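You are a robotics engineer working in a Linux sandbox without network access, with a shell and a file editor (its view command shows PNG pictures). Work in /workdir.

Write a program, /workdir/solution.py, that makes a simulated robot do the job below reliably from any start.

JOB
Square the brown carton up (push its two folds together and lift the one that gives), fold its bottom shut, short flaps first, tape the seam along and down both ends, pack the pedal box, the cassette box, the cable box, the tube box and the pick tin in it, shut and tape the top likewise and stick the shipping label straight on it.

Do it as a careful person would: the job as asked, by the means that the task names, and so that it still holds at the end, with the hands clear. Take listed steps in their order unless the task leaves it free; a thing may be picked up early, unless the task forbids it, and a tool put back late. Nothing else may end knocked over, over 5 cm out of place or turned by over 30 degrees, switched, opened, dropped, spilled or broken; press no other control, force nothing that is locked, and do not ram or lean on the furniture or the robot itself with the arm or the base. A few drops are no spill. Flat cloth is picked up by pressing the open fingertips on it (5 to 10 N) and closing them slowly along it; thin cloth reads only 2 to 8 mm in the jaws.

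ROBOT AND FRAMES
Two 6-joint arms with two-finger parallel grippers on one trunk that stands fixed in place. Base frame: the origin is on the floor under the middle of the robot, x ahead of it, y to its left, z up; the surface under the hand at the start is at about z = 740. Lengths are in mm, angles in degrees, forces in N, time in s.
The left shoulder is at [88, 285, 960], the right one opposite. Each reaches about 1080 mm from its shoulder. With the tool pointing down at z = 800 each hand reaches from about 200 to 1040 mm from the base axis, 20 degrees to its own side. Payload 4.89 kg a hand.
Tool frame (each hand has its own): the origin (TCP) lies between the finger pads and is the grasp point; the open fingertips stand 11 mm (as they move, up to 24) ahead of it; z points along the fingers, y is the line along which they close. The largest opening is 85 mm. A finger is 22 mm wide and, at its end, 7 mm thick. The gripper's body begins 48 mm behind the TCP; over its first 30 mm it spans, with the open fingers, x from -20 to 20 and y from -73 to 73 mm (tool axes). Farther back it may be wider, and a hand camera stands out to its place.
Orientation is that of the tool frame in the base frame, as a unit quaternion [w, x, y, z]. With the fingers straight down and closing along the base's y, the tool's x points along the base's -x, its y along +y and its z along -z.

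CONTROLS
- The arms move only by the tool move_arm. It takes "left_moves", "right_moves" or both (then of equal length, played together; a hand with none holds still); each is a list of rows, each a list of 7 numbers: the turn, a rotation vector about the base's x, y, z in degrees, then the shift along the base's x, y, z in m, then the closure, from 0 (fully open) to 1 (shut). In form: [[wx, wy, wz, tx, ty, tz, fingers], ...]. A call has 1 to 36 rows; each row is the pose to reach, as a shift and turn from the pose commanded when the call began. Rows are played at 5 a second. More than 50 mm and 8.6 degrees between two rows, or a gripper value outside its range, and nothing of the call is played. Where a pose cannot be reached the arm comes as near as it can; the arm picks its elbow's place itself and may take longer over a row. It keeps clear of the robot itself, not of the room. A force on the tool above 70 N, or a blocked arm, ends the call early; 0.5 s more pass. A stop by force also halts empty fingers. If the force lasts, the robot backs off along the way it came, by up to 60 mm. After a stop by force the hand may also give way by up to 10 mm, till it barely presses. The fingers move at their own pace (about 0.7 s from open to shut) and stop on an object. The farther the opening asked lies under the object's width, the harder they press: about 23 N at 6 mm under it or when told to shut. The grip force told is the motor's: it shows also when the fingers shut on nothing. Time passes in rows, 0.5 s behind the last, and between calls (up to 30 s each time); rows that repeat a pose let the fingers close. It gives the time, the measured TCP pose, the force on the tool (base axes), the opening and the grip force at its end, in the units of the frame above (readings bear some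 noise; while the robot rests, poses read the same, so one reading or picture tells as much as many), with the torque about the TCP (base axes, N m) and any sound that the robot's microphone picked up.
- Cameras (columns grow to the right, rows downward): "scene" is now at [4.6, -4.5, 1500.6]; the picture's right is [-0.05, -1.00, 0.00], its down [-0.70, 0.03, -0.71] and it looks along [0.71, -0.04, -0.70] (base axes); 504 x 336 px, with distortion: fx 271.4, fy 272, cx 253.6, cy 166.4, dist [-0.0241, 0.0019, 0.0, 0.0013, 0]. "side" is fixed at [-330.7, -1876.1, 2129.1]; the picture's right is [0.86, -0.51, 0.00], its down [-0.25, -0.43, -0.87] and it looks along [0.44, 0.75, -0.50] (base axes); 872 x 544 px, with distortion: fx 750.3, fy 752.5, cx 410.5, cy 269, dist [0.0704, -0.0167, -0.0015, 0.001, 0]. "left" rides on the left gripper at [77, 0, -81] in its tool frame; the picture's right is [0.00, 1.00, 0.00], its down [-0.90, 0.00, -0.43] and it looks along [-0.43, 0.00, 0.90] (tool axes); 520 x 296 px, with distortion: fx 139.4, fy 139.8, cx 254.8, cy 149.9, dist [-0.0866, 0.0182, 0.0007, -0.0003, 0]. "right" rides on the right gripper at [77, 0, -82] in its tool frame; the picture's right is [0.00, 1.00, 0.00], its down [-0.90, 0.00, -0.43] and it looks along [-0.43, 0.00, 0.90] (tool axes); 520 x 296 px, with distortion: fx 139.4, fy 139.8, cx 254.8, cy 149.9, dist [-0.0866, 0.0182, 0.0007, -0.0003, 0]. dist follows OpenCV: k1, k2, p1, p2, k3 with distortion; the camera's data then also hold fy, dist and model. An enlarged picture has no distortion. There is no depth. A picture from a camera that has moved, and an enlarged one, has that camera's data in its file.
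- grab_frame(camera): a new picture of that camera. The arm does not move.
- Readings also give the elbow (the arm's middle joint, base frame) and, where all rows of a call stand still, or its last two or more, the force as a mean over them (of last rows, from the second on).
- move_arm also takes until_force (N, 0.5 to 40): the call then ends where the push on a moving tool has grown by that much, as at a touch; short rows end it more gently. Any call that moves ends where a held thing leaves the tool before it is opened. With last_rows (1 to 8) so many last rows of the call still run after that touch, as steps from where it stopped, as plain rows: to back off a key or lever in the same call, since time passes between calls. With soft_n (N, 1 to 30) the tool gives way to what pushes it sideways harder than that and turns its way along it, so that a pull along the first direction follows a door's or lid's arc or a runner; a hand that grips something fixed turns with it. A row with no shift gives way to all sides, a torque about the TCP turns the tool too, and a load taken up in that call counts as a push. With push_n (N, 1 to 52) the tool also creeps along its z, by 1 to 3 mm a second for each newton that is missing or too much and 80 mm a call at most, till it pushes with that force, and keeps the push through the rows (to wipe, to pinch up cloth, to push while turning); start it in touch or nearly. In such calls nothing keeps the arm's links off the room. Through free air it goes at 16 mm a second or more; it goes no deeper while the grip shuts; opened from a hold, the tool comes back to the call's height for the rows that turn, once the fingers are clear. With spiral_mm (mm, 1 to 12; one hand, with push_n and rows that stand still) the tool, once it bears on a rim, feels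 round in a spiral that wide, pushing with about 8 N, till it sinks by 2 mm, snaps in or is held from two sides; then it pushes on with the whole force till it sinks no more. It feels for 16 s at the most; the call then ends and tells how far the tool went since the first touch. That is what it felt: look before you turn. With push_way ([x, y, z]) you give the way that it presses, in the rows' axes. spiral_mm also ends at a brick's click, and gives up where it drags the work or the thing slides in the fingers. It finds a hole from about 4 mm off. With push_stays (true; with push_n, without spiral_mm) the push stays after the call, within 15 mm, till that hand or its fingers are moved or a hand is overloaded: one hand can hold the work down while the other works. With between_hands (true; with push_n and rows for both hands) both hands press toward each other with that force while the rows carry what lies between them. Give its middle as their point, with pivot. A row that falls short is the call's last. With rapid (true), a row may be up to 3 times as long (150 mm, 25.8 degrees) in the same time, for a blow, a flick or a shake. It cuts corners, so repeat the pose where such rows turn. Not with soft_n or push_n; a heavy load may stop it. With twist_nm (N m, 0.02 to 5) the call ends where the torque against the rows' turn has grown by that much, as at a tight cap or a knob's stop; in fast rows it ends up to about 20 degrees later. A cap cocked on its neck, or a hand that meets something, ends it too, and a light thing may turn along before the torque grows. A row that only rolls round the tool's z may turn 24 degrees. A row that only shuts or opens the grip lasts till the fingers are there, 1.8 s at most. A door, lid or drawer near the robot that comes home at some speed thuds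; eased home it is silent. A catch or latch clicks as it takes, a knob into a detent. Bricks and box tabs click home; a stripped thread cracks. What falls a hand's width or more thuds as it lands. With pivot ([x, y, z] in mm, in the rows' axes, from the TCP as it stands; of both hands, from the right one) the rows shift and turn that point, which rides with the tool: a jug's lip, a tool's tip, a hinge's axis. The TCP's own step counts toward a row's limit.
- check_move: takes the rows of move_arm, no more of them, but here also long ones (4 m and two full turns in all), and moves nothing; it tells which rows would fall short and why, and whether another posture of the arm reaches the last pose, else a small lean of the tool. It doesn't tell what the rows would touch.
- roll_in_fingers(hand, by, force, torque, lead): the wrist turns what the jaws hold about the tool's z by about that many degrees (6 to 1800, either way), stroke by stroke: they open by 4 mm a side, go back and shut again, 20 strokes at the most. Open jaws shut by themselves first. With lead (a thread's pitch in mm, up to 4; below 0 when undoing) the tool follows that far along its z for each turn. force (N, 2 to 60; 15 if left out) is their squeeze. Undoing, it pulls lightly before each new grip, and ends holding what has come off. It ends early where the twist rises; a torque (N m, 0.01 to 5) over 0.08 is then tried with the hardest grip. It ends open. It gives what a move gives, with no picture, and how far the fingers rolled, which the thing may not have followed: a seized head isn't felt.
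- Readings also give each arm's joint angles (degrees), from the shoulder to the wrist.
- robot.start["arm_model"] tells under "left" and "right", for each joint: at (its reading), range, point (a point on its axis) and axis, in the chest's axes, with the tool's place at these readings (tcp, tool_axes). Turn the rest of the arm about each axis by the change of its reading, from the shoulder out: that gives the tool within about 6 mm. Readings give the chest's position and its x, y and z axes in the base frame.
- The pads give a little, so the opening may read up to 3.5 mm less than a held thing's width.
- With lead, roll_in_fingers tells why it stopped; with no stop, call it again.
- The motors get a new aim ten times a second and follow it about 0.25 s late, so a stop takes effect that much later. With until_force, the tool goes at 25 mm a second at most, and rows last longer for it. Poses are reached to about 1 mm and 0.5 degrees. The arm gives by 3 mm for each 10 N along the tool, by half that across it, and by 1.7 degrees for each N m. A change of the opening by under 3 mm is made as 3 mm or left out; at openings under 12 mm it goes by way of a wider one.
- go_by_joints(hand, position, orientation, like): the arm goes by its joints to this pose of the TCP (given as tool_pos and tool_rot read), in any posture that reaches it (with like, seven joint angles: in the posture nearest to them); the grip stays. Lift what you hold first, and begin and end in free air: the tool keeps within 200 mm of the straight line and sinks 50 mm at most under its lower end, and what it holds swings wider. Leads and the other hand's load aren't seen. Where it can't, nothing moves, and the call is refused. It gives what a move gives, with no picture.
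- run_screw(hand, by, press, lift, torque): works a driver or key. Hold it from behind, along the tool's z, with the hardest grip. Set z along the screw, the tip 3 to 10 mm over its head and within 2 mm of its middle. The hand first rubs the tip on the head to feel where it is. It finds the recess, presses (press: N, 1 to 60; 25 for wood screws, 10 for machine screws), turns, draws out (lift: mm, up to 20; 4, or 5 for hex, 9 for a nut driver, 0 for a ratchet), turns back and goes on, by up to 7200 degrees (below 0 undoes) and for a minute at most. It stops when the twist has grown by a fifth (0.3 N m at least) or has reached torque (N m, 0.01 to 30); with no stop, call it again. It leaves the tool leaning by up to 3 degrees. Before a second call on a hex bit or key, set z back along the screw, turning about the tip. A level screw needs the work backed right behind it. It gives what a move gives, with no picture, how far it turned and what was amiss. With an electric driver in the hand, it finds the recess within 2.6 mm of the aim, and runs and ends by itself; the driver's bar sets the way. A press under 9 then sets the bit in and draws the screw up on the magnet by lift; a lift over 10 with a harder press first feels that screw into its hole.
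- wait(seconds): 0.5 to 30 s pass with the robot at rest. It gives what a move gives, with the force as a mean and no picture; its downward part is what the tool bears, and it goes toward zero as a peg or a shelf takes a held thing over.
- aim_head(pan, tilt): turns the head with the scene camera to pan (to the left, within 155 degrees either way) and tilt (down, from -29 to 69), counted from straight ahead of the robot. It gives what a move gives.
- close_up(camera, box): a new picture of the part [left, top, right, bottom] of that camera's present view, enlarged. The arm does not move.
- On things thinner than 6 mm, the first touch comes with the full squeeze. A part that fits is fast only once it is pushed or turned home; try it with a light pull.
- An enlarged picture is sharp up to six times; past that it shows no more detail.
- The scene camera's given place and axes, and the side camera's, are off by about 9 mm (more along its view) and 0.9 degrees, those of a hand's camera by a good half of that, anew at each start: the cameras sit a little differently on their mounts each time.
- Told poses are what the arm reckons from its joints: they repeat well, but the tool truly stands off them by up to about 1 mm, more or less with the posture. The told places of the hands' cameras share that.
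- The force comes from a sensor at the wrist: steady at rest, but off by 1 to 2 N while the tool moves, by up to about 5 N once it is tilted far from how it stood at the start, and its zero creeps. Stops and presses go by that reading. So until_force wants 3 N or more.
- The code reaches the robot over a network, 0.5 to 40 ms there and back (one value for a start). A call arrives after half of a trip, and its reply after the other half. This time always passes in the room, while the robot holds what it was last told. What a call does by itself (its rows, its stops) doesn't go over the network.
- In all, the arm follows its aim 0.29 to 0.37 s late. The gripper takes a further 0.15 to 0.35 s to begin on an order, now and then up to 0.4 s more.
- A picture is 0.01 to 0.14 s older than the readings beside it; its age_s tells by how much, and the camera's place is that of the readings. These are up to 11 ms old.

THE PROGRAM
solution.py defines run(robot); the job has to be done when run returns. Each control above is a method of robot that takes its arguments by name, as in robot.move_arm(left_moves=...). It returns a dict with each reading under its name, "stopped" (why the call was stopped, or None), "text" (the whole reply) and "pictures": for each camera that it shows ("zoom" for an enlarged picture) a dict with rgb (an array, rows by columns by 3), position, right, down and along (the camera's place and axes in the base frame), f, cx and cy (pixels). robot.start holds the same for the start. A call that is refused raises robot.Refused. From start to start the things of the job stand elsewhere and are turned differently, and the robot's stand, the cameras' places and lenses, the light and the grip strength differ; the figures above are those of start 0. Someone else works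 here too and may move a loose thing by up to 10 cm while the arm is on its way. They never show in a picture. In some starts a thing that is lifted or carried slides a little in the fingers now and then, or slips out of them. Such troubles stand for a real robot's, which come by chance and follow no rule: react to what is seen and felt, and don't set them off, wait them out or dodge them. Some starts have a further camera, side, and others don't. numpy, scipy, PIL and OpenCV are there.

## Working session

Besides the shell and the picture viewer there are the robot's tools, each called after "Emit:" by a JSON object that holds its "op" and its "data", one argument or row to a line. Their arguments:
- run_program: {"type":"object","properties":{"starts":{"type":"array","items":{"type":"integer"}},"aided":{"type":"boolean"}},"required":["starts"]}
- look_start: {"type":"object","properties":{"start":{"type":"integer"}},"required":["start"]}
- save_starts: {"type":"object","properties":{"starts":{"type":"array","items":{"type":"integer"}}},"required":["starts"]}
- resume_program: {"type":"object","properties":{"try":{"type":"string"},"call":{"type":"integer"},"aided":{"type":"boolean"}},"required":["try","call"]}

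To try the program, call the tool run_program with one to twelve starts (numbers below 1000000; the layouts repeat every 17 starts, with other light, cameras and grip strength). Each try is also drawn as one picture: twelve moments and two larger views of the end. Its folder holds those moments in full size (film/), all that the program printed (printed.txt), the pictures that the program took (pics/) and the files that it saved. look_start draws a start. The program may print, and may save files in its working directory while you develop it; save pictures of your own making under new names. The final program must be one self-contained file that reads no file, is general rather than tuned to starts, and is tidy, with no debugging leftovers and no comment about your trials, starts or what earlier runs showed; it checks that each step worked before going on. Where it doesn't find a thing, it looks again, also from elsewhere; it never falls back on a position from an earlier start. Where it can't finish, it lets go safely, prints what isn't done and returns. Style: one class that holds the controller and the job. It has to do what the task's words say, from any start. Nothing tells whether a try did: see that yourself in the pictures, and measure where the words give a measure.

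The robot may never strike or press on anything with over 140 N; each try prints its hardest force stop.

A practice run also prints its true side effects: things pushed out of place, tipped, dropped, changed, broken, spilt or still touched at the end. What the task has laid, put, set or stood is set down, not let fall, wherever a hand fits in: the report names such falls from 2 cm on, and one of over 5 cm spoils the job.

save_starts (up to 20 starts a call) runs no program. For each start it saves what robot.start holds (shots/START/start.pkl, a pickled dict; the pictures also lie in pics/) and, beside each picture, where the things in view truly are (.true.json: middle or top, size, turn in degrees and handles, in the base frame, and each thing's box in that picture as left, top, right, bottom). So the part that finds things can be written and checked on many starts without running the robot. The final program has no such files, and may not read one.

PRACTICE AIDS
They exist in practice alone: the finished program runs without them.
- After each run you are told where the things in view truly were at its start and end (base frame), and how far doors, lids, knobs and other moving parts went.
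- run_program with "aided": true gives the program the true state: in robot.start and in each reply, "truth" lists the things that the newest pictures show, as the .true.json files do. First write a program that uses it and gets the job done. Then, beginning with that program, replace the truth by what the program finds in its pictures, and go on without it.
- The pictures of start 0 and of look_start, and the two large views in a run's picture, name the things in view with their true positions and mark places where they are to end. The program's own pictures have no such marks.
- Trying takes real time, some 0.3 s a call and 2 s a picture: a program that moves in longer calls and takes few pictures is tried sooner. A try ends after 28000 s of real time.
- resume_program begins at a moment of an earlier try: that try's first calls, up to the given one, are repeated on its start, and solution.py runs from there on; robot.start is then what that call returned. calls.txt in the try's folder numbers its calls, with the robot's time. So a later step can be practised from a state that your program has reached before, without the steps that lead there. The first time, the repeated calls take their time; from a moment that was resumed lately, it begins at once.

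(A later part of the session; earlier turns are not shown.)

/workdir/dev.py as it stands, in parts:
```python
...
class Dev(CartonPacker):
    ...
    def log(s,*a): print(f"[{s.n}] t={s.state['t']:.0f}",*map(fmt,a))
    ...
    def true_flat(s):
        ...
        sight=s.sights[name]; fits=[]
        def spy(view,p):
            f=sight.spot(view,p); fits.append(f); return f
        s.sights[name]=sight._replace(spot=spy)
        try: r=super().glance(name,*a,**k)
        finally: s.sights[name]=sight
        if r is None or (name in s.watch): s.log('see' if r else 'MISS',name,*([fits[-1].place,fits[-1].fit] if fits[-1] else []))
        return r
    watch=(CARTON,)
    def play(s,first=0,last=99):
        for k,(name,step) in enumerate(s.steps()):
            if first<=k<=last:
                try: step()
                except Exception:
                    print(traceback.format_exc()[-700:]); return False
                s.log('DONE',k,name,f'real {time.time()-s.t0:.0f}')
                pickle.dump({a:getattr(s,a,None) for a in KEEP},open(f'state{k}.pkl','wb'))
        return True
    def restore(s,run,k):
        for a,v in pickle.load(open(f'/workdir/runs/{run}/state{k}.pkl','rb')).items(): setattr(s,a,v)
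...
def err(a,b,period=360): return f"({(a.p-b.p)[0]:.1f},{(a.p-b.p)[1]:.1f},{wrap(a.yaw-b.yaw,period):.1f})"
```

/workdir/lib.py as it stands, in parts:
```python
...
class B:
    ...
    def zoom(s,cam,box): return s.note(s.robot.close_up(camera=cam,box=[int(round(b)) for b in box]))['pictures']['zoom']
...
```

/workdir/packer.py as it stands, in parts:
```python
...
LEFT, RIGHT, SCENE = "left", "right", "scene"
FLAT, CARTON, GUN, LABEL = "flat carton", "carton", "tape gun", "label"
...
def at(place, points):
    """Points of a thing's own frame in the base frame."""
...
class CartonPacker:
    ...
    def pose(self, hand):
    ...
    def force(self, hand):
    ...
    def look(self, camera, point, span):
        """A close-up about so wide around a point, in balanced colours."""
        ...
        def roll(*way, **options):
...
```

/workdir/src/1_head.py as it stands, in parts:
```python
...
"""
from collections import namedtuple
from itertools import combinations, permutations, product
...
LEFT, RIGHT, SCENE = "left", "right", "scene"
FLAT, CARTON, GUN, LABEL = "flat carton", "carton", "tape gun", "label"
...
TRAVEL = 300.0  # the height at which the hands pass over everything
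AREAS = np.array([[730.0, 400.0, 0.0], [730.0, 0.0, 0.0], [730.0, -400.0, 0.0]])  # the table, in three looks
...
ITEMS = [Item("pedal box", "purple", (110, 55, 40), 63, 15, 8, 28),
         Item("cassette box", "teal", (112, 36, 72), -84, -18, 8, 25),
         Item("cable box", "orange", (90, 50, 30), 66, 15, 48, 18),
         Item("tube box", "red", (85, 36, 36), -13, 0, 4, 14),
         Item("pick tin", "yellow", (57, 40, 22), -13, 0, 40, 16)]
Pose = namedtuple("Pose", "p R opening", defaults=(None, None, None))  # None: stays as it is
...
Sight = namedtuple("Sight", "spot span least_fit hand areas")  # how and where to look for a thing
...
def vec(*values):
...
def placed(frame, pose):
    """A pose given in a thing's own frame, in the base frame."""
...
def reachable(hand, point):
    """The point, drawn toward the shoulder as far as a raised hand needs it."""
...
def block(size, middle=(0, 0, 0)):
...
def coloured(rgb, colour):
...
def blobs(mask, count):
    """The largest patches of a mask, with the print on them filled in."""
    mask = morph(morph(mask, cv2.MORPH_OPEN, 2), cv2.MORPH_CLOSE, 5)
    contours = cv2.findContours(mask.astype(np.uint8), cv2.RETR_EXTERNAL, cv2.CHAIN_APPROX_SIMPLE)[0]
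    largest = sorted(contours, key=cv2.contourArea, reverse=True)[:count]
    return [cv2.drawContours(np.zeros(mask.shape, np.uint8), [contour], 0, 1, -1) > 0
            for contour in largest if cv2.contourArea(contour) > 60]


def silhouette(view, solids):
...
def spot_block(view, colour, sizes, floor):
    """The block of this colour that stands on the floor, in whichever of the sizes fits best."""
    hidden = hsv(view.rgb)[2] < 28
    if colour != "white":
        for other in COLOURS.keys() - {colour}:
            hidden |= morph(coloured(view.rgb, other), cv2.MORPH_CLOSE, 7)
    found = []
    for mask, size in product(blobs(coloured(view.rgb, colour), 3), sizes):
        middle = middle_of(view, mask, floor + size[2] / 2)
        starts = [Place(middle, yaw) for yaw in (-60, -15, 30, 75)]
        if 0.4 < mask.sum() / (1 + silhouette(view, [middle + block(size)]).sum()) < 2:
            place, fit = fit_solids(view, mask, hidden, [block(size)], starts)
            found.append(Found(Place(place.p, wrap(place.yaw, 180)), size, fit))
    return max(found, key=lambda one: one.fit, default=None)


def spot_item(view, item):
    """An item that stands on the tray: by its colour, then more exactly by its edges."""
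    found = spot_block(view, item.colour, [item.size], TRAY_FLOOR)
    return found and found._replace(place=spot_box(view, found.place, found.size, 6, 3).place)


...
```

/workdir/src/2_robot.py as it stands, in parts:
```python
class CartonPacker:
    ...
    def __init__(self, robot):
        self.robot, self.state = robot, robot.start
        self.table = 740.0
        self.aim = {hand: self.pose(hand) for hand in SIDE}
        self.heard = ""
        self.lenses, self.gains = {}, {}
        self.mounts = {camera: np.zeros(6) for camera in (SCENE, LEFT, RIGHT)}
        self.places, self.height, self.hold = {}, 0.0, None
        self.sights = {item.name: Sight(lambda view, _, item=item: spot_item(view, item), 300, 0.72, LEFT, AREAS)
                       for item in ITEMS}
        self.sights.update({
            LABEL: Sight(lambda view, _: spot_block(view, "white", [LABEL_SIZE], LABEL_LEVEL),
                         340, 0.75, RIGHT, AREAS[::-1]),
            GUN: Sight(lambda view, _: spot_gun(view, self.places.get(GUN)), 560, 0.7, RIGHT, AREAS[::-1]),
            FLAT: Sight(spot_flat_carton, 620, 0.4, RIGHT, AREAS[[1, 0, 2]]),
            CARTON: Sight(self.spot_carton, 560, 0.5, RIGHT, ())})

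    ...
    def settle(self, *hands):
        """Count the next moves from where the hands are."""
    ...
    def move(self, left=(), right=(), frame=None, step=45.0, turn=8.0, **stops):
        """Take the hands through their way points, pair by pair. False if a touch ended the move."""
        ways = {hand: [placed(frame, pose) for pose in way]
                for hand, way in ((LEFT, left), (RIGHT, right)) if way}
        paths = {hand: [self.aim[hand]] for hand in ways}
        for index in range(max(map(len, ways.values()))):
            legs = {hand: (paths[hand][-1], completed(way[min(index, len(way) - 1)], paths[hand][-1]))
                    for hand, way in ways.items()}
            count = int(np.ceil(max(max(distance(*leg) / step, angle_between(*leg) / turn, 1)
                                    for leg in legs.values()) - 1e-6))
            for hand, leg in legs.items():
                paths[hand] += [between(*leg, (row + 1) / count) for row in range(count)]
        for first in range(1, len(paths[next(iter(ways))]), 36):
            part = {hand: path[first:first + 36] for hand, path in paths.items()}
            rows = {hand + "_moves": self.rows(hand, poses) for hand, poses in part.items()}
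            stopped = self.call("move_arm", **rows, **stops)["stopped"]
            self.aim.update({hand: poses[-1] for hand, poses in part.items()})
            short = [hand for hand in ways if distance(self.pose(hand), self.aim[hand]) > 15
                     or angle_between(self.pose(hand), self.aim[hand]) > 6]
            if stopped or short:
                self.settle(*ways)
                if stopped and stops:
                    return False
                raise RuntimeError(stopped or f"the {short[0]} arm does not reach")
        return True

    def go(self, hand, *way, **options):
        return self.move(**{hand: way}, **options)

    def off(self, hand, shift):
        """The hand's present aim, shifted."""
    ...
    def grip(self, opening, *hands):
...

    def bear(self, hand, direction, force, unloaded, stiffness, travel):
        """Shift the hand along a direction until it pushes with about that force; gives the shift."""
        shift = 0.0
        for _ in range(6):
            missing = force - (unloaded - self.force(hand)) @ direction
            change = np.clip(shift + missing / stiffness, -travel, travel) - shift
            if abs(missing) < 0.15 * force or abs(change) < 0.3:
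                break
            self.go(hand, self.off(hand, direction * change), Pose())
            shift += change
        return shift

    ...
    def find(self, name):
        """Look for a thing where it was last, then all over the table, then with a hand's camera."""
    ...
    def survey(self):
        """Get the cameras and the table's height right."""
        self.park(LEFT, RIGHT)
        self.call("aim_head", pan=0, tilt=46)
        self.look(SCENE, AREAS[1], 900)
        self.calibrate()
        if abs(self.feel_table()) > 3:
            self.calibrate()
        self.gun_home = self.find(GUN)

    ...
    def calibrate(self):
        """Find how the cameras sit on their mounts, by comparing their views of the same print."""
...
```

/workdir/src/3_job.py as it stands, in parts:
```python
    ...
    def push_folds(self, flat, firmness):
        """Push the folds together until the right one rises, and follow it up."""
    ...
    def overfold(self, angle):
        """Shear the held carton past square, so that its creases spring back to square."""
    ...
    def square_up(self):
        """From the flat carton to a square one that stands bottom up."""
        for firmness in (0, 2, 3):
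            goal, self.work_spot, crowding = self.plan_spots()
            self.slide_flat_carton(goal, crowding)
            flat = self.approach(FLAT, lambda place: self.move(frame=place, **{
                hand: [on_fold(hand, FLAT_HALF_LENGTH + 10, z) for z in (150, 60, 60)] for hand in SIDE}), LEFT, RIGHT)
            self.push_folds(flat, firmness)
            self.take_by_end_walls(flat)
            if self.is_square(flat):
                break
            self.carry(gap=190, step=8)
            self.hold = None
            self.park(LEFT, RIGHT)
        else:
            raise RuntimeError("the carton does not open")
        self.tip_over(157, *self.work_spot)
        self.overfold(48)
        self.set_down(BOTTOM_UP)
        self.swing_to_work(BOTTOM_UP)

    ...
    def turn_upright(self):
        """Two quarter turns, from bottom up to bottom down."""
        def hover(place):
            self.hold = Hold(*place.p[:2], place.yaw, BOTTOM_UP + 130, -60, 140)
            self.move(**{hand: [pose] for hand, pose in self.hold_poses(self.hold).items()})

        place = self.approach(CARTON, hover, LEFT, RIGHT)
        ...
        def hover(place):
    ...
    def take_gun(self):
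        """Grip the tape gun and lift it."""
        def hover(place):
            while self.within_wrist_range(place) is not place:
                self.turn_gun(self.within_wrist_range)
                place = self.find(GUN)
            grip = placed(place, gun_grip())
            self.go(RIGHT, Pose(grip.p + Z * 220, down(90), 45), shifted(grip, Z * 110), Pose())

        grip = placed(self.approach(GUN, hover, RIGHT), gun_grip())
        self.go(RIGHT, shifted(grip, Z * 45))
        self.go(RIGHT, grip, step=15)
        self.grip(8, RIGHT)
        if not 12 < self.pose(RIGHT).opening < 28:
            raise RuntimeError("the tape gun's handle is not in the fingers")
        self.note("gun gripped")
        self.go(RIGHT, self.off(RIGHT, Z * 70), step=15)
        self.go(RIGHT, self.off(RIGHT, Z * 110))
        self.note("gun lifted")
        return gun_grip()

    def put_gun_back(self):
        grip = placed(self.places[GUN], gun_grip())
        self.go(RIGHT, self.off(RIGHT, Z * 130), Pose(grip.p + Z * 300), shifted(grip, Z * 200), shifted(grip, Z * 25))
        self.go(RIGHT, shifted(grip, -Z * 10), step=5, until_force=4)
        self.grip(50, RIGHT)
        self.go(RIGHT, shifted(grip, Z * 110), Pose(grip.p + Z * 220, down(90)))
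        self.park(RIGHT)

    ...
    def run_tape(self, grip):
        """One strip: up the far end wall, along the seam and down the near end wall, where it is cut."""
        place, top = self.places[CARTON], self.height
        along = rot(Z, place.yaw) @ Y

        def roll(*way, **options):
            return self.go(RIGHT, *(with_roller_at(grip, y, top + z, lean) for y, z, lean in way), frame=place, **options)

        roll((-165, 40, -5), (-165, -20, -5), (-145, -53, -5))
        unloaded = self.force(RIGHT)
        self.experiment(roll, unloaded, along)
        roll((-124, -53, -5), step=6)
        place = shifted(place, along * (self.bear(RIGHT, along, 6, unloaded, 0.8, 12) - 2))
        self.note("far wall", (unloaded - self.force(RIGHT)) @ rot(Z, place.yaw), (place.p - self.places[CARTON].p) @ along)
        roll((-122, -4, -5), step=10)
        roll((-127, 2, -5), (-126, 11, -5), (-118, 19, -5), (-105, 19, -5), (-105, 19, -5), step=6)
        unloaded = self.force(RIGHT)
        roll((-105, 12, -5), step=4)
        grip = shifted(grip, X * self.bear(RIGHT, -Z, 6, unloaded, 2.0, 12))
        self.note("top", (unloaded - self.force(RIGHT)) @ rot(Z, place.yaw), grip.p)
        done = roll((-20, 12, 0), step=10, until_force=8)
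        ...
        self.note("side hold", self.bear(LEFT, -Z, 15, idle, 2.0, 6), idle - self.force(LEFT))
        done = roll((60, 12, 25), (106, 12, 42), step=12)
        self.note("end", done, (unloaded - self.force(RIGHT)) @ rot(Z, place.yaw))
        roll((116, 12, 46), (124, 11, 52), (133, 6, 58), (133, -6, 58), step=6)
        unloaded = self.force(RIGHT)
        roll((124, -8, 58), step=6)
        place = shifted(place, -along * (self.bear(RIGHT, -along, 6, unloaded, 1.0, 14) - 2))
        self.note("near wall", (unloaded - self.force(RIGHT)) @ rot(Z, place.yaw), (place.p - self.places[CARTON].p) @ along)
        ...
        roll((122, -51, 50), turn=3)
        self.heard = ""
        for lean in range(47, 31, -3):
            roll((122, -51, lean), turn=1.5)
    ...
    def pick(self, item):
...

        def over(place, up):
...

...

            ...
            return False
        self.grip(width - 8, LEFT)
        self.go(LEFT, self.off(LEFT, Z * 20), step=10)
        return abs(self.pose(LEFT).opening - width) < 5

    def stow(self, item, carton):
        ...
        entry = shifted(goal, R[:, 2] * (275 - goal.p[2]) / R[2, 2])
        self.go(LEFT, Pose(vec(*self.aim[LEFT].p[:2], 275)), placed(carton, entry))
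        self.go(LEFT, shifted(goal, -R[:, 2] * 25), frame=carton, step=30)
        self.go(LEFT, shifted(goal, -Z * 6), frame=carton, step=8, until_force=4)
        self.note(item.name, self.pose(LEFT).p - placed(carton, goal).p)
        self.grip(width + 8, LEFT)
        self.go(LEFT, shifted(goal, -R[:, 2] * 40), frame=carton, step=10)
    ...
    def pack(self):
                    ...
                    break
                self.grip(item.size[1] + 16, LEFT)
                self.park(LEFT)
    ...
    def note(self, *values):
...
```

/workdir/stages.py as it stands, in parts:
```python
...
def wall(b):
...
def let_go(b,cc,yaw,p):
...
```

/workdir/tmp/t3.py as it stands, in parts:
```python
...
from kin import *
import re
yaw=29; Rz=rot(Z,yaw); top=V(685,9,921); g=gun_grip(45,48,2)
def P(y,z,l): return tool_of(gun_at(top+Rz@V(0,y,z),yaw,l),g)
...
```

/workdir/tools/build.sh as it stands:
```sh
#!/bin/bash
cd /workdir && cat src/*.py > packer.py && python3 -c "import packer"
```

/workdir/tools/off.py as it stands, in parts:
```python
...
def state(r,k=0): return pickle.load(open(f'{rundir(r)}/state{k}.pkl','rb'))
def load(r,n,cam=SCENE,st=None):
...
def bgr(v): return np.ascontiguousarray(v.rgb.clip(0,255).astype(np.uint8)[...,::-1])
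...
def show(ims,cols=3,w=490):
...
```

Emit:
{"op": "resume_program", "data": {
  "try": "052_start0",
  "call": 110
}}

```text
start 0: the program ran to its end; ended at 160 s after 12 calls; force stops 0; side effects: wj carton back bottom is still touched; wj carton front bottom is still touched; picture: runs/054_start0/film.png
truly, at the start (base frame, mm): pedal box middle [830.0, 388.0, 764.0], turned -84.0 degrees; brown carton inside top [718.0, 59.0, 818.0], turned -93.0 degrees; cassette box middle [740.0, 383.0, 780.0], turned -89.0 degrees; cable box middle [645.0, 387.0, 759.0], turned -83.0 degrees; tube box middle [807.0, 275.0, 762.0], turned 1.0 degrees; pick tin middle [667.0, 273.0, 755.0], turned 7.0 degrees; shipping label middle [735.0, -451.0, 815.0], turned -74.0 degrees; brown carton right bottom flap middle [670.0, -124.0, 744.0], turned to -0.0 degrees (shut 90.0, open 0.0); brown carton back bottom flap middle [667.0, -89.0, 751.0], turned to 0.0 degrees (shut 90.0, open 0.0); red tape gun middle [756.0, -267.0, 769.0], turned -5.0 degrees; brown carton back wall middle [756.0, -93.0, 751.0], turned to 178.0 degrees (shut 90.0, open 0.0); white order tray middle [738.0, 343.0, 746.0], turned -87.0 degrees; brown carton back top flap middle [845.0, -97.0, 751.0], turned to 0.0 degrees (shut 90.0, open 0.0); brown carton front bottom flap middle [674.0, 61.0, 742.0], turned to 0.0 degrees (shut 90.0, open 0.0); label feeder middle [738.0, -451.0, 777.0], turned -74.0 degrees; brown carton left bottom flap middle [680.0, 96.0, 748.0], turned to 0.0 degrees (shut 90.0, open 0.0)
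truly, at the end (base frame, mm): brown carton middle [653.0, -72.0, 866.0], turned -38.0 degrees; pedal box middle [830.0, 388.0, 764.0], turned -84.0 degrees; brown carton inside top [700.0, -12.0, 911.0], turned -38.0 degrees; cassette box middle [740.0, 383.0, 780.0], turned -89.0 degrees; cable box middle [645.0, 387.0, 759.0], turned -83.0 degrees; tube box middle [807.0, 275.0, 762.0], turned 1.0 degrees; pick tin middle [667.0, 273.0, 755.0], turned 7.0 degrees; shipping label middle [735.0, -451.0, 815.0], turned -74.0 degrees; brown carton left bottom flap middle [644.0, 31.0, 913.0], turned to 89.6 degrees (shut 90.0, open 0.0); brown carton back bottom flap middle [729.0, 15.0, 919.0], turned to 86.8 degrees (shut 90.0, open 0.0); brown carton front bottom flap middle [676.0, -42.0, 919.0], turned to 87.9 degrees (shut 90.0, open 0.0); brown carton left wall middle [615.0, 56.0, 866.0], turned to 87.4 degrees (shut 90.0, open 0.0); brown carton back wall middle [752.0, 45.0, 866.0], turned to 92.6 degrees (shut 90.0, open 0.0); brown carton right bottom flap middle [762.0, -58.0, 913.0], turned to 89.6 degrees (shut 90.0, open 0.0); brown carton right wall middle [791.0, -82.0, 866.0], turned to 87.4 degrees (shut 90.0, open 0.0); brown carton left top flap middle [615.0, 56.0, 782.0], turned to 0.0 degrees (shut 90.0, open 0.0)
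truly, parts that move: brown carton right bottom flap turns from 90 (shut) to 0 (open) degrees: -0 at the start, -0 to 89.9 on the way, 89.6 at the end; brown carton back bottom flap turns from 90 (shut) to 0 (open) degrees: 0 at the start, 0 to 90.2 on the way, 86.8 at the end; brown carton back wall turns from 90 (shut) to 0 (open) degrees: 178 at the start, 92.6 to 178 on the way, 92.6 at the end; brown carton back top flap turns from 90 (shut) to 0 (open) degrees: 0 at the start, 0 to 0 on the way, 0 at the end; brown carton front bottom flap turns from 90 (shut) to 0 (open) degrees: 0 at the start, 0 to 90.2 on the way, 87.9 at the end; brown carton left bottom flap turns from 90 (shut) to 0 (open) degrees: 0 at the start, 0 to 89.9 on the way, 89.6 at the end; brown carton left wall turns from 90 (shut) to 0 (open) degrees: 87.4 at the start, 87.4 to 87.4 on the way, 87.4 at the end; brown carton right wall turns from 90 (shut) to 0 (open) degrees: 87.4 at the start, 87.4 to 87.4 on the way, 87.4 at the end
[7] t=152 gun gripped
[9] t=155 gun lifted
[10] STOP stopped in row 18 (right hand): the held thing left the tool; the commanded pose is now the measured one
[10] heard: thud
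^^^^^^^^^^^^^^^^^^^^^^^^^^^^^^^^^^^^^^^^^^^^
  File "/workdir/packer.py", line 1141, in roll
    return self.go(RIGHT, *(with_roller_at(grip, y, top + z, lean) for y, z, lean in way), frame=place, **options)
           ~~~~~~~^^^^^^^^^^^^^^^^^^^^^^^^^^^^^^^^^^^^^^^^^^^^^^^^^^^^^^^^^^^^^^^^^^^^^^^^^^^^^^^^^^^^^^^^^^^^^^^^
  File "/workdir/packer.py", line 623, in go
    return self.move(**{hand: way}, **options)
           ~~~~~~~~~^^^^^^^^^^^^^^^^^^^^^^^^^^
  File "/workdir/packer.py", line 619, in move
    raise RuntimeError(stopped or f"the {short[0]} arm does not reach")
RuntimeError: stopped in row 18 (right hand): the held thing left the tool; the commanded pose is now the measured one
```

View /workdir/runs/054_start0/film.png

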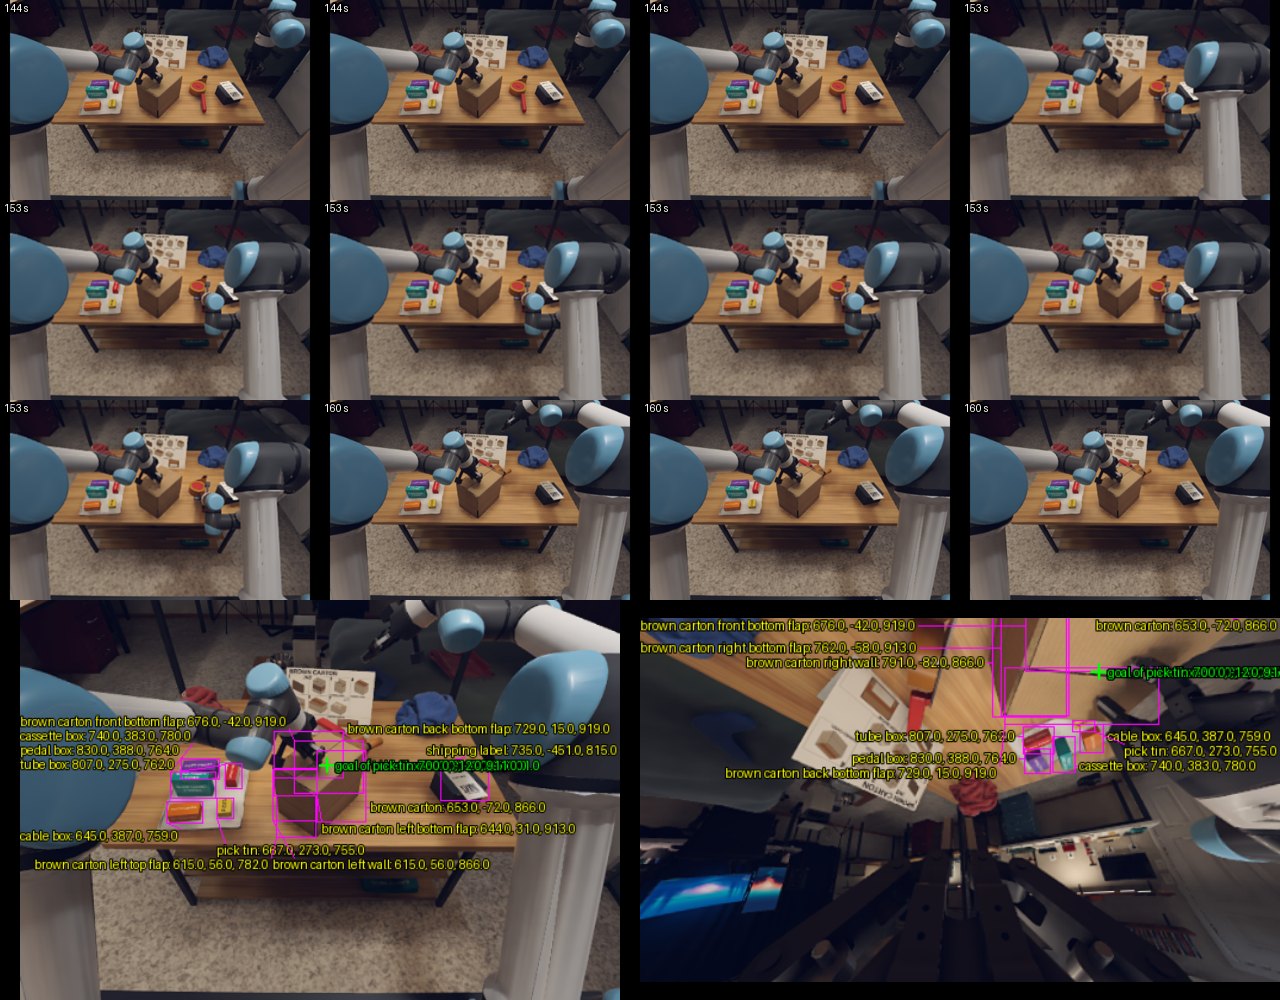

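```bash
cd /workdir && tail -13 runs/054_start0/calls.txt | tr '\n' ';'; echo; sed -n 110,122p runs/053_start0/calls.txt | tr '\n' ';'; ls runs/054_start0/ runs/054_start0/film
```

```text
110 143.9 s close_up;111 144.0 s close_up;112 144.0 s check_move;113 148.3 s move_arm;114 148.3 s close_up;115 149.4 s move_arm;116 150.7 s move_arm;117 152.5 s move_arm;118 154.2 s move_arm;119 155.4 s move_arm;120 160.1 s move_arm;121 160.1 s grab_frame;122 160.1 s close_up;
110 143.9 s close_up;111 144.0 s close_up;112 144.0 s check_move;113 148.3 s move_arm;114 148.3 s close_up;115 150.3 s move_arm;116 151.6 s move_arm;117 153.4 s move_arm;118 155.1 s move_arm;119 156.3 s move_arm;120 161.4 s move_arm;121 162.8 s move_arm;122 163.9 s move_arm;runs/054_start0/:
calls.txt
film
film.png
pics
printed.txt
solution.py

runs/054_start0/film:
00_144s.png
01_144s.png
02_144s.png
03_153s.png
04_153s.png
05_153s.png
06_153s.png
07_153s.png
08_153s.png
09_160s.png
10_160s.png
11_160s.png
```

```bash
cd /workdir && cat > solution.py <<'EOF'
import sys; sys.path.insert(0,'/workdir')
from dev import *
class D(Dev):
    def experiment(s,roll,unloaded,along):
        s.look(RIGHT,s.pose(RIGHT).p,900); s.log('up',s.pose(RIGHT).opening,s.state['right_grip_force'],s.force(RIGHT))
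        roll((-135,-90,-5))
        z=-90
        for y in (-129,-128,-127,-126,-125,-124,-123):
            roll((y,z,-5),step=3); s.heard=''; z+=5; roll((y,z,-5),step=3); print(y,z,round((unloaded-s.force(RIGHT))@along,1),s.heard)
    def take_gun(s):
        g=super().take_gun(); s.log('lifted',s.pose(RIGHT).opening,s.state['right_grip_force'],s.force(RIGHT),s.state['right_wrist_torque']); s.look(RIGHT,s.pose(RIGHT).p,900); return g
def run(robot):
    s=D(robot); s.restore('052_start0',2); s.play(3,3)
    c=s.places[CARTON]; top=s.height
    s.look('side',at(c,(0,-114,top-20)),400) if s.mounts.update(side=np.zeros(6)) is None else 0
EOF
```

```text
(no output)
```

Emit:
{"op": "resume_program", "data": {
  "try": "052_start0",
  "call": 110
}}

```text
start 0: the program ran to its end; ended at 245 s after 66 calls; force stops 0; side effects: none; picture: runs/055_start0/film.png
truly, at the start (base frame, mm): pedal box middle [830.0, 388.0, 764.0], turned -84.0 degrees; brown carton inside top [718.0, 59.0, 818.0], turned -93.0 degrees; cassette box middle [740.0, 383.0, 780.0], turned -89.0 degrees; cable box middle [645.0, 387.0, 759.0], turned -83.0 degrees; tube box middle [807.0, 275.0, 762.0], turned 1.0 degrees; pick tin middle [667.0, 273.0, 755.0], turned 7.0 degrees; shipping label middle [735.0, -451.0, 815.0], turned -74.0 degrees; brown carton right bottom flap middle [670.0, -124.0, 744.0], turned to -0.0 degrees (shut 90.0, open 0.0); brown carton back bottom flap middle [667.0, -89.0, 751.0], turned to 0.0 degrees (shut 90.0, open 0.0); red tape gun middle [756.0, -267.0, 769.0], turned -5.0 degrees; brown carton back wall middle [756.0, -93.0, 751.0], turned to 178.0 degrees (shut 90.0, open 0.0); white order tray middle [738.0, 343.0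, 746.0], turned -87.0 degrees; brown carton back top flap middle [845.0, -97.0, 751.0], turned to 0.0 degrees (shut 90.0, open 0.0); brown carton front bottom flap middle [674.0, 61.0, 742.0], turned to 0.0 degrees (shut 90.0, open 0.0); label feeder middle [738.0, -451.0, 777.0], turned -74.0 degrees; brown carton left bottom flap middle [680.0, 96.0, 748.0], turned to 0.0 degrees (shut 90.0, open 0.0)
truly, at the end (base frame, mm): brown carton middle [653.0, -69.0, 866.0], turned -39.0 degrees; pedal box middle [830.0, 388.0, 764.0], turned -84.0 degrees; brown carton inside top [701.0, -9.0, 911.0], turned -39.0 degrees; cassette box middle [740.0, 383.0, 780.0], turned -89.0 degrees; cable box middle [645.0, 387.0, 759.0], turned -83.0 degrees; tube box middle [807.0, 275.0, 762.0], turned 1.0 degrees; pick tin middle [667.0, 273.0, 755.0], turned 7.0 degrees; shipping label middle [735.0, -451.0, 815.0], turned -74.0 degrees; label feeder middle [738.0, -451.0, 777.0], turned -74.0 degrees; white order tray middle [738.0, 343.0, 746.0], turned -87.0 degrees
truly, parts that move: brown carton right bottom flap turns from 90 (shut) to 0 (open) degrees: -0 at the start, -0 to 90 on the way, 90 at the end; brown carton back bottom flap turns from 90 (shut) to 0 (open) degrees: 0 at the start, 0 to 90.3 on the way, 90.3 at the end; brown carton back wall turns from 90 (shut) to 0 (open) degrees: 178 at the start, 92.6 to 178 on the way, 92.6 at the end; brown carton back top flap turns from 90 (shut) to 0 (open) degrees: 0 at the start, 0 to 0 on the way, 0 at the end; brown carton front bottom flap turns from 90 (shut) to 0 (open) degrees: 0 at the start, 0 to 90.3 on the way, 90.2 at the end; brown carton left bottom flap turns from 90 (shut) to 0 (open) degrees: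 0 at the start, 0 to 90 on the way, 90 at the end; brown carton left wall turns from 90 (shut) to 0 (open) degrees: 87.4 at the start, 87.4 to 87.4 on the way, 87.4 at the end; brown carton right wall turns from 90 (shut) to 0 (open) degrees: 87.4 at the start, 87.4 to 87.4 on the way, 87.4 at the end
[7] t=152 gun gripped
[9] t=155 gun lifted
[9] t=155 lifted 22.4 22.9 [-1.1  1.1 -4.3] (-0.11 0.16 -0.13)
[14] t=160 up 22.4 22.7 [ 0.8 -0.7 -3.1]
-129 -85 1.7 
-128 -80 2.2 
-127 -75 1.9 
-126 -70 3.0 
-125 -65 3.5 
-124 -60 4.0 
-123 -55 4.2 
[32] t=178 far wall [-0.1  6.5  0. ] 2.2
[40] t=189 top [-0.3  0.  -6.5] [47.8  0.   2. ]
[41] t=194 mid True [-0.2  1.  -6.5]
[44] t=200 side hold 2.2 [  0.    0.3 -15.2]
[45] t=206 end True [-0.2 -1.3 -3.1]
[49] t=213 near wall [-0.2 -5.5 -0.5] -5.9
[50] t=215 down [-0.3 -4.4 -1.1]
[54] heard: snap
[54] t=220 cut 41 [-0.6 -4.1 -0.4]
[63] t=245 see carton (700,-7,52.1) 0.70
[64] t=245 tape ([13. 16. 39.] [26. 27. 30.])
[64] t=245 DONE 3 tape the bottom real 141
```

```bash
cd /workdir && python3 - <<'EOF'
import sys; sys.path.insert(0,'/workdir/tools')
from off import *
fs=sorted(glob.glob('runs/055_start0/pics/*zoom.png')); print([f[-12:-9] for f in fs])
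ims=[cv2.imread(f) for f in (fs[2],fs[3],fs[-2])]+[np.clip(cv2.imread(fs[-1]).astype(float)*1.8,0,255).astype(np.uint8)]
show(ims,2,700)
EOF
```

```text
['134', '135', '138', '146', '149', '205', '206', '209']
```

View /workdir/tmp/m.png

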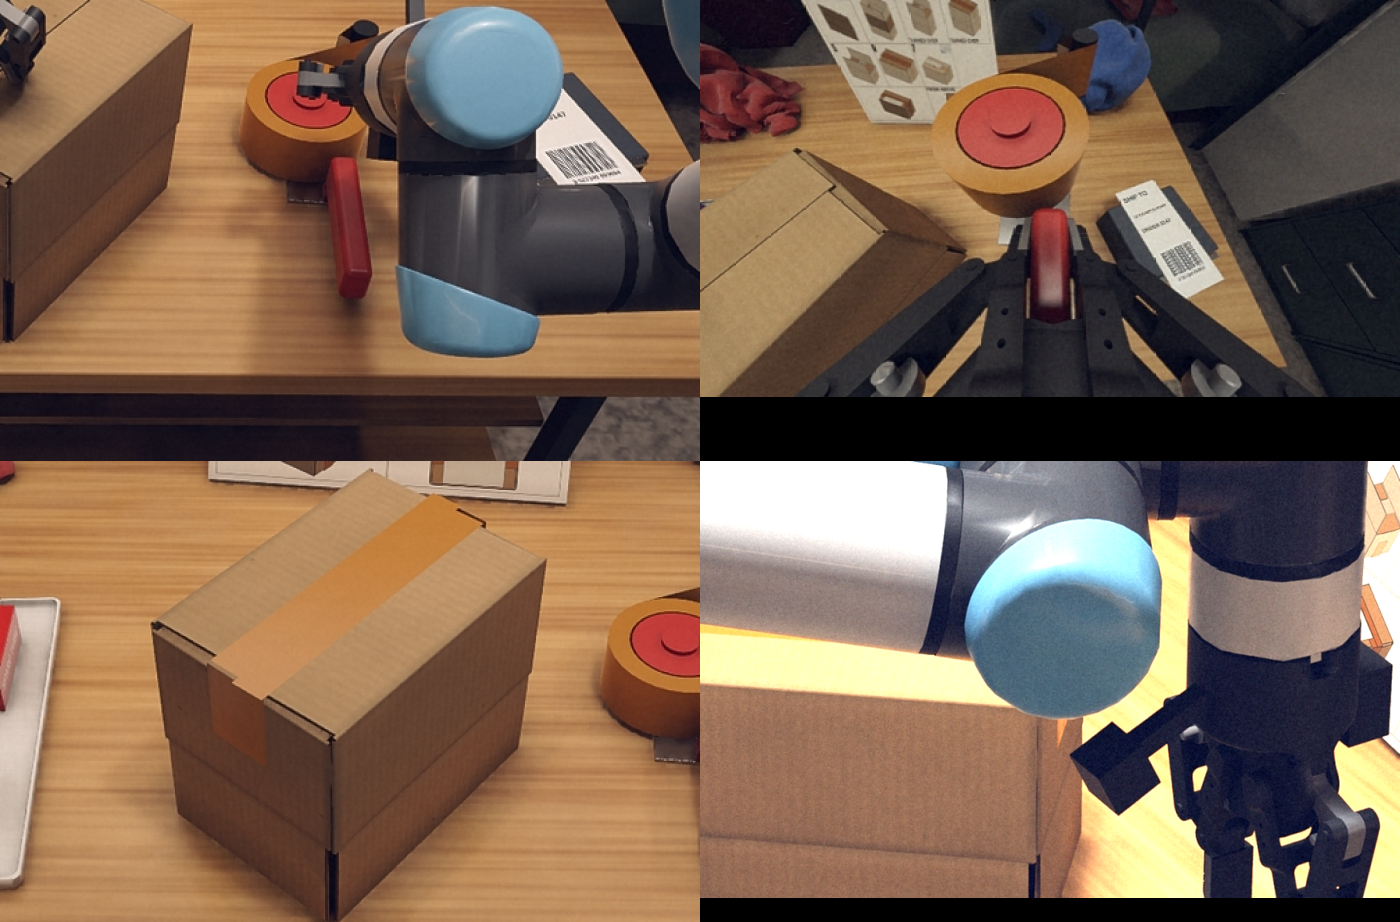

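```bash
cd /workdir && python3 - <<'EOF'
p='src/3_job.py'; s=open(p).read()
s=s.replace("""        self.experiment(roll, unloaded, along)
""","")
s=s.replace("roll((-165, 40, -5), (-165, -20, -5), (-145, -53, -5))","roll((-165, 40, -5), (-165, -20, -5), (-145, -53, -5), step=30, turn=6)")
s=s.replace("self.bear(RIGHT, along, 6, unloaded, 0.8, 12)","self.bear(RIGHT, along, 6.5, unloaded, 0.6, 12)")
s=s.replace("self.bear(RIGHT, -Z, 6, unloaded, 2.0, 12)","self.bear(RIGHT, -Z, 7, unloaded, 2.5, 12)")
s=s.replace("self.bear(RIGHT, -along, 6, unloaded, 1.0, 14)","self.bear(RIGHT, -along, 7, unloaded, 0.8, 14)")
s=s.replace("done = roll((60, 12, 25), (106, 12, 42), step=12)","done = roll((60, 10.5, 25), (104, 9, 42), step=12)")
s=s.replace("roll((116, 12, 46), (124, 11, 52)","roll((114, 12, 46), (124, 11, 52)")
s=s.replace("""        def hover(place):
            self.go(LEFT, Pose(vec(*self.aim[LEFT].p[:2], TRAVEL - 20)),
                    over(place, 0)._replace(p=vec(*place.p[:2], TRAVEL - 20)), over(place, item.depth + 60), Pose())
""","""        def hover(place):
            self.go(LEFT, over(place, 0)._replace(p=reachable(LEFT, vec(*place.p[:2], 220))),
                    over(place, item.depth + 60), Pose())
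""")
s=s.replace("""        self.go(LEFT, Pose(vec(*self.aim[LEFT].p[:2], 275)), placed(carton, entry))
""","""        self.go(LEFT, self.off(LEFT, Z * 80), Pose(reachable(LEFT, vec(*self.aim[LEFT].p[:2], 275))), placed(carton, entry))
""")
open(p,'w').write(s)
p='src/2_robot.py'; s=open(p).read()
s=s.replace("""Sight(lambda view, _, item=item: spot_item(view, item), 300, 0.72, LEFT, AREAS)
                       for item in ITEMS}""","""Sight(lambda view, _, item=item: spot_item(view, item, self.places.get(GUN)),
                                        300, 0.72, LEFT, AREAS) for item in ITEMS}""")
s=s.replace("""        self.look(SCENE, AREAS[1], 900)
        self.calibrate()""","""        self.look(SCENE, AREAS[1], 900)
        self.find(GUN)
        self.calibrate()""")
open(p,'w').write(s)
p='src/1_head.py'; s=open(p).read()
s=s.replace('''def spot_item(view, item):
    """An item that stands on the tray: by its colour, then more exactly by its edges."""
''','''def spot_item(view, item, gun):
    """An item that stands on the tray: by its colour, then more exactly by its edges. The gun is passed over."""
    view = view._replace(rgb=view.rgb * ~silhouette(view, [at(gun, block((310, 130, 60), (94, 17, 0)))])[..., None])
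''')
open(p,'w').write(s)
p='dev.py'; s=open(p).read()
s=s.replace("""                s.log('DONE',k,name,f'real {time.time()-s.t0:.0f}')""","""                s.log('DONE',k,name,f'real {time.time()-s.t0:.0f}',*([s.wall()] if s.T else []))""")
s=s.replace("""    def restore(""","""    def wall(s):
        k=max(('left wall','right wall','back wall'),key=lambda k:s.T.get(k,{'stamp':-1})['stamp']); t=s.T.get(k)
        return t and ('wall',t['now'] if k!='back wall' else 180-t['now'])
    def restore(""")
s=s.replace("watch=(CARTON,)","watch=()")
open(p,'w').write(s)
EOF
tools/build.sh; cat > solution.py <<'EOF'
import sys; sys.path.insert(0,'/workdir')
from dev import *
def run(robot):
    s=Dev(robot); s.play()
EOF
```

```text
(no output)
```

Emit:
{"op": "run_program", "data": {
  "starts": [0],
  "aided": true
}}

```text
start 0: the program ran to its end; ended at 221 s after 183 calls; force stops 0; side effects: wj gun is still touched; picture: runs/056_start0/film.png
truly, at the start (base frame, mm): pedal box middle [830.0, 388.0, 764.0], turned -84.0 degrees; brown carton inside top [718.0, 59.0, 818.0], turned -93.0 degrees; cassette box middle [740.0, 383.0, 780.0], turned -89.0 degrees; cable box middle [645.0, 387.0, 759.0], turned -83.0 degrees; tube box middle [807.0, 275.0, 762.0], turned 1.0 degrees; pick tin middle [667.0, 273.0, 755.0], turned 7.0 degrees; shipping label middle [735.0, -451.0, 815.0], turned -74.0 degrees; brown carton right bottom flap middle [670.0, -124.0, 744.0], turned to -0.0 degrees (shut 90.0, open 0.0); brown carton back bottom flap middle [667.0, -89.0, 751.0], turned to 0.0 degrees (shut 90.0, open 0.0); red tape gun middle [756.0, -267.0, 769.0], turned -5.0 degrees; brown carton back wall middle [756.0, -93.0, 751.0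], turned to 178.0 degrees (shut 90.0, open 0.0); white order tray middle [738.0, 343.0, 746.0], turned -87.0 degrees; brown carton back top flap middle [845.0, -97.0, 751.0], turned to 0.0 degrees (shut 90.0, open 0.0); brown carton front bottom flap middle [674.0, 61.0, 742.0], turned to 0.0 degrees (shut 90.0, open 0.0); label feeder middle [738.0, -451.0, 777.0], turned -74.0 degrees; brown carton left bottom flap middle [680.0, 96.0, 748.0], turned to 0.0 degrees (shut 90.0, open 0.0)
truly, at the end (base frame, mm): brown carton middle [651.0, -65.0, 866.0], turned -39.0 degrees; pedal box middle [830.0, 388.0, 764.0], turned -84.0 degrees; brown carton inside top [700.0, -5.0, 911.0], turned -39.0 degrees; cassette box middle [740.0, 383.0, 780.0], turned -89.0 degrees; cable box middle [645.0, 387.0, 759.0], turned -83.0 degrees; tube box middle [807.0, 275.0, 762.0], turned 1.0 degrees; pick tin middle [667.0, 273.0, 755.0], turned 7.0 degrees; shipping label middle [735.0, -451.0, 815.0], turned -74.0 degrees; red tape gun middle [529.0, 124.0, 1002.0], turned -38.0 degrees; brown carton back bottom flap middle [729.0, 21.0, 917.0], turned to 90.3 degrees (shut 90.0, open 0.0); brown carton left bottom flap middle [644.0, 38.0, 913.0], turned to 90.0 degrees (shut 90.0, open 0.0); brown carton back wall middle [753.0, 51.0, 866.0], turned to 92.6 degrees (shut 90.0, open 0.0); brown carton left wall middle [616.0, 64.0, 866.0], turned to 87.4 degrees (shut 90.0, open 0.0); brown carton front bottom flap middle [676.0, -35.0, 917.0], turned to 90.3 degrees (shut 90.0, open 0.0); brown carton right bottom flap middle [761.0, -52.0, 913.0], turned to 90.0 degrees (shut 90.0, open 0.0); brown carton back top flap middle [753.0, 50.0, 778.0], turned to 1.7 degrees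 (shut 90.0, open 0.0)
truly, parts that move: brown carton right bottom flap turns from 90 (shut) to 0 (open) degrees: -0 at the start, -0 to 98.7 on the way, 90 at the end; brown carton back bottom flap turns from 90 (shut) to 0 (open) degrees: 0 at the start, -1 to 90.3 on the way, 90.3 at the end; brown carton back wall turns from 90 (shut) to 0 (open) degrees: 178 at the start, 88.6 to 178 on the way, 92.6 at the end; brown carton back top flap turns from 90 (shut) to 0 (open) degrees: 0 at the start, 0 to 1.7 on the way, 1.7 at the end; brown carton front bottom flap turns from 90 (shut) to 0 (open) degrees: 0 at the start, -1.5 to 90.3 on the way, 90.3 at the end; brown carton left bottom flap turns from 90 (shut) to 0 (open) degrees: 0 at the start, 0 to 98.6 on the way, 90 at the end; brown carton left wall turns from 90 (shut) to 0 (open) degrees: 2 at the start, 2 to 91.5 on the way, 87.4 at the end; brown carton left top flap turns from 90 (shut) to 0 (open) degrees: 0 at the start, 0 to 0 on the way, 0 at the end
[16] t=4 MISS tube box
[18] t=4 MISS tube box
[19] t=4 MISS tube box
[81] t=38 mounts [ 9.9  7.9 16.5  0.   0.6 -0.5 -1.6  2.7 -1.7  0.1 -0.2  0.3 -3.2  4.4 -3.6 -0.  -0.1 -0.1]
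[95] t=57 DONE 0 look the table over real 86 (wall 2.0)
[120] t=99 square [ 5.6 -0.6  0. ] 2.0 0.88 8.1
[135] t=122 DONE 1 square the carton up real 161 (wall 87.5)
[142] t=135 short flaps
[144] t=144 long1
[145] t=148 B presses
[146] t=153 long2
[150] t=160 held [ 0.2 -0.1 -8.2]
[152] t=162 held 4.8 [  1.2  -0.3 -15. ]
[153] t=162 DONE 2 fold the bottom shut real 208 (wall 87.4)
[160] t=171 gun gripped
[162] t=174 gun lifted
[165] t=183 far wall [0.2 5.5 0.5] 2.6
[169] t=189 top [-0.1  0.6 -7.1] [47.2  0.   2. ]
[170] t=194 mid True [-0.1  0.9 -7. ]
[173] t=202 side hold 1.85 [ -1.1  -0.6 -14.3]
[174] t=207 end True [-0.4 -0.9 -6.8]
[177] t=213 near wall [-0.5 -6.4  0.1] -3.7
[178] t=216 down [ 0.2 -5.5 -1.2]
[181] heard: snap
[181] t=219 cut 44 [-0.4 -4.6  0.3]
[183] STOP stopped in row 2 (left hand): the held thing left the tool; the commanded pose is now the measured one
y", line 44, in play
    try: step()
         ~~~~^^
  File "/workdir/packer.py", line 1185, in tape
    self.run_tape(self.take_gun())
    ~~~~~~~~~~~~~^^^^^^^^^^^^^^^^^
  File "/workdir/packer.py", line 1181, in run_tape
    self.go(LEFT, self.off(LEFT, vec(30, 60, 60)))
    ~~~~~~~^^^^^^^^^^^^^^^^^^^^^^^^^^^^^^^^^^^^^^^
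  File "/workdir/packer.py", line 624, in go
    return self.move(**{hand: way}, **options)
           ~~~~~~~~~^^^^^^^^^^^^^^^^^^^^^^^^^^
  File "/workdir/packer.py", line 620, in move
    raise RuntimeError(stopped or f"the {short[0]} arm does not reach")
RuntimeError: stopped in row 2 (left hand): the held thing left the tool; the commanded pose is now the measured one
```

```bash
cd /workdir && python3 - <<'EOF'
import sys; sys.path.insert(0,'/workdir/tools')
from off import *
st=state('056'); st=dict(st,table=740.,mounts={c:np.zeros(6) for c in st['mounts']})
fs=sorted(glob.glob('runs/056_start0/pics/*zoom.png')); print([f[-12:-9] for f in fs[:22]])
ims=[]
for n in (16,17,18):
    v=load('056',n,st=st); B=blobs(coloured(v.rgb,'red'),8); print([b.sum() for b in B]); im=bgr(v)
    for b in B: cv2.drawContours(im,cv2.findContours(b.astype(np.uint8),0,1)[0],-1,(0,255,0),1)
    ims.append(im)
show(ims)
EOF
```

```text
['004', '005', '006', '007', '008', '009', '010', '011', '012', '013', '014', '015', '016', '017', '018', '019', '023', '025', '026', '027', '028', '029']
[np.int64(66771)]
[np.int64(1980), np.int64(1480), np.int64(1375), np.int64(966)]
[np.int64(57603)]
```

View /workdir/tmp/m.png

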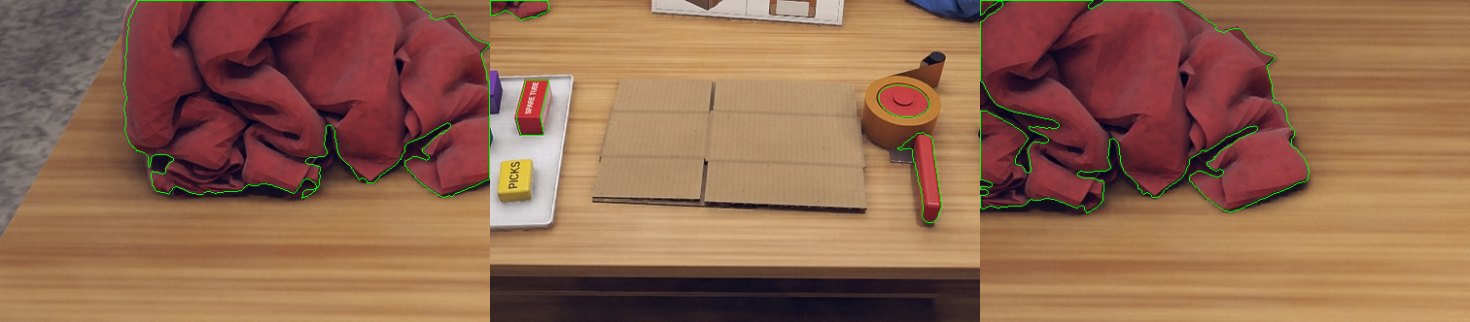

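```bash
cd /workdir && python3 - <<'EOF'
p='src/1_head.py'; s=open(p).read()
s=s.replace('''    """The largest patches of a mask, with the print on them filled in."""''','''    """The largest patches of a mask that lie wholly in the picture, with the print on them filled in."""''')
s=s.replace("""    largest = sorted(contours, key=cv2.contourArea, reverse=True)[:count]
""","""    whole = [contour for contour in contours if np.all((contour > 1) & (contour < vec(*mask.shape[::-1]) - 2))]
    largest = sorted(whole, key=cv2.contourArea, reverse=True)[:count]
""")
s=s.replace("product(blobs(coloured(view.rgb, colour), 3), sizes)","product(blobs(coloured(view.rgb, colour), 5), sizes)")
open(p,'w').write(s)
p='src/2_robot.py'; s=open(p).read()
s=s.replace("""            if stopped or short:
                self.settle(*ways)
                if stopped and stops:
                    return False
""","""            if stopped or short:
                self.settle(*ways)
                if stopped and "left the tool" in stopped:
                    if any(f"{hand} hand" in stopped for hand in self.loads):
                        raise RuntimeError(stopped)
                    # Fingers that only rested on something have come off it.
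                    row = first + int(re.search(r"row (\\d+)", stopped)[1]) - 1
                    return self.move(**{hand: path[row:] for hand, path in paths.items()}, step=step, turn=turn, **stops)
                if stopped and stops:
                    return False
""")
s=s.replace("""        self.heard = ""
""","""        self.heard, self.loads = "", {}
""")
open(p,'w').write(s)
p='src/1_head.py'; s=open(p).read()
s=s.replace("from collections import namedtuple","import re\nfrom collections import namedtuple")
open(p,'w').write(s)
p='src/3_job.py'; s=open(p).read()
s=s.replace("self.overfold(48)","self.overfold(50)")
s=s.replace("""        self.note("gun gripped")
""","""        self.loads[RIGHT] = GUN
""")
s=s.replace("""        self.note("gun lifted")
""","")
s=s.replace("""        self.grip(50, RIGHT)
""","""        self.let_go(RIGHT, 50)
""")
s=s.replace("""        self.grip(width - 8, LEFT)
""","""        self.grip(width - 8, LEFT)
        self.loads[LEFT] = item.name
""")
s=s.replace("self.grip(width + 8, LEFT)","self.let_go(LEFT, width + 8)")
s=s.replace("self.grip(item.size[1] + 16, LEFT)","self.let_go(LEFT, item.size[1] + 16)")
open(p,'w').write(s)
p='src/2_robot.py'; s=open(p).read()
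s=s.replace("""    def bear(self""","""    def let_go(self, hand, opening):
        self.loads.pop(hand, None)
        self.grip(opening, hand)

    def bear(self""")
open(p,'w').write(s)
p='dev.py'; s=open(p).read()
s=s.replace("""    def wall(s):""","""    def push_folds(s,flat,*a):
        if s.T: s.log('flat err',err(flat,s.true_flat()))
        return super().push_folds(flat,*a)
    def wall(s):""")
open(p,'w').write(s)
EOF
tools/build.sh
```

```text
(no output)
```

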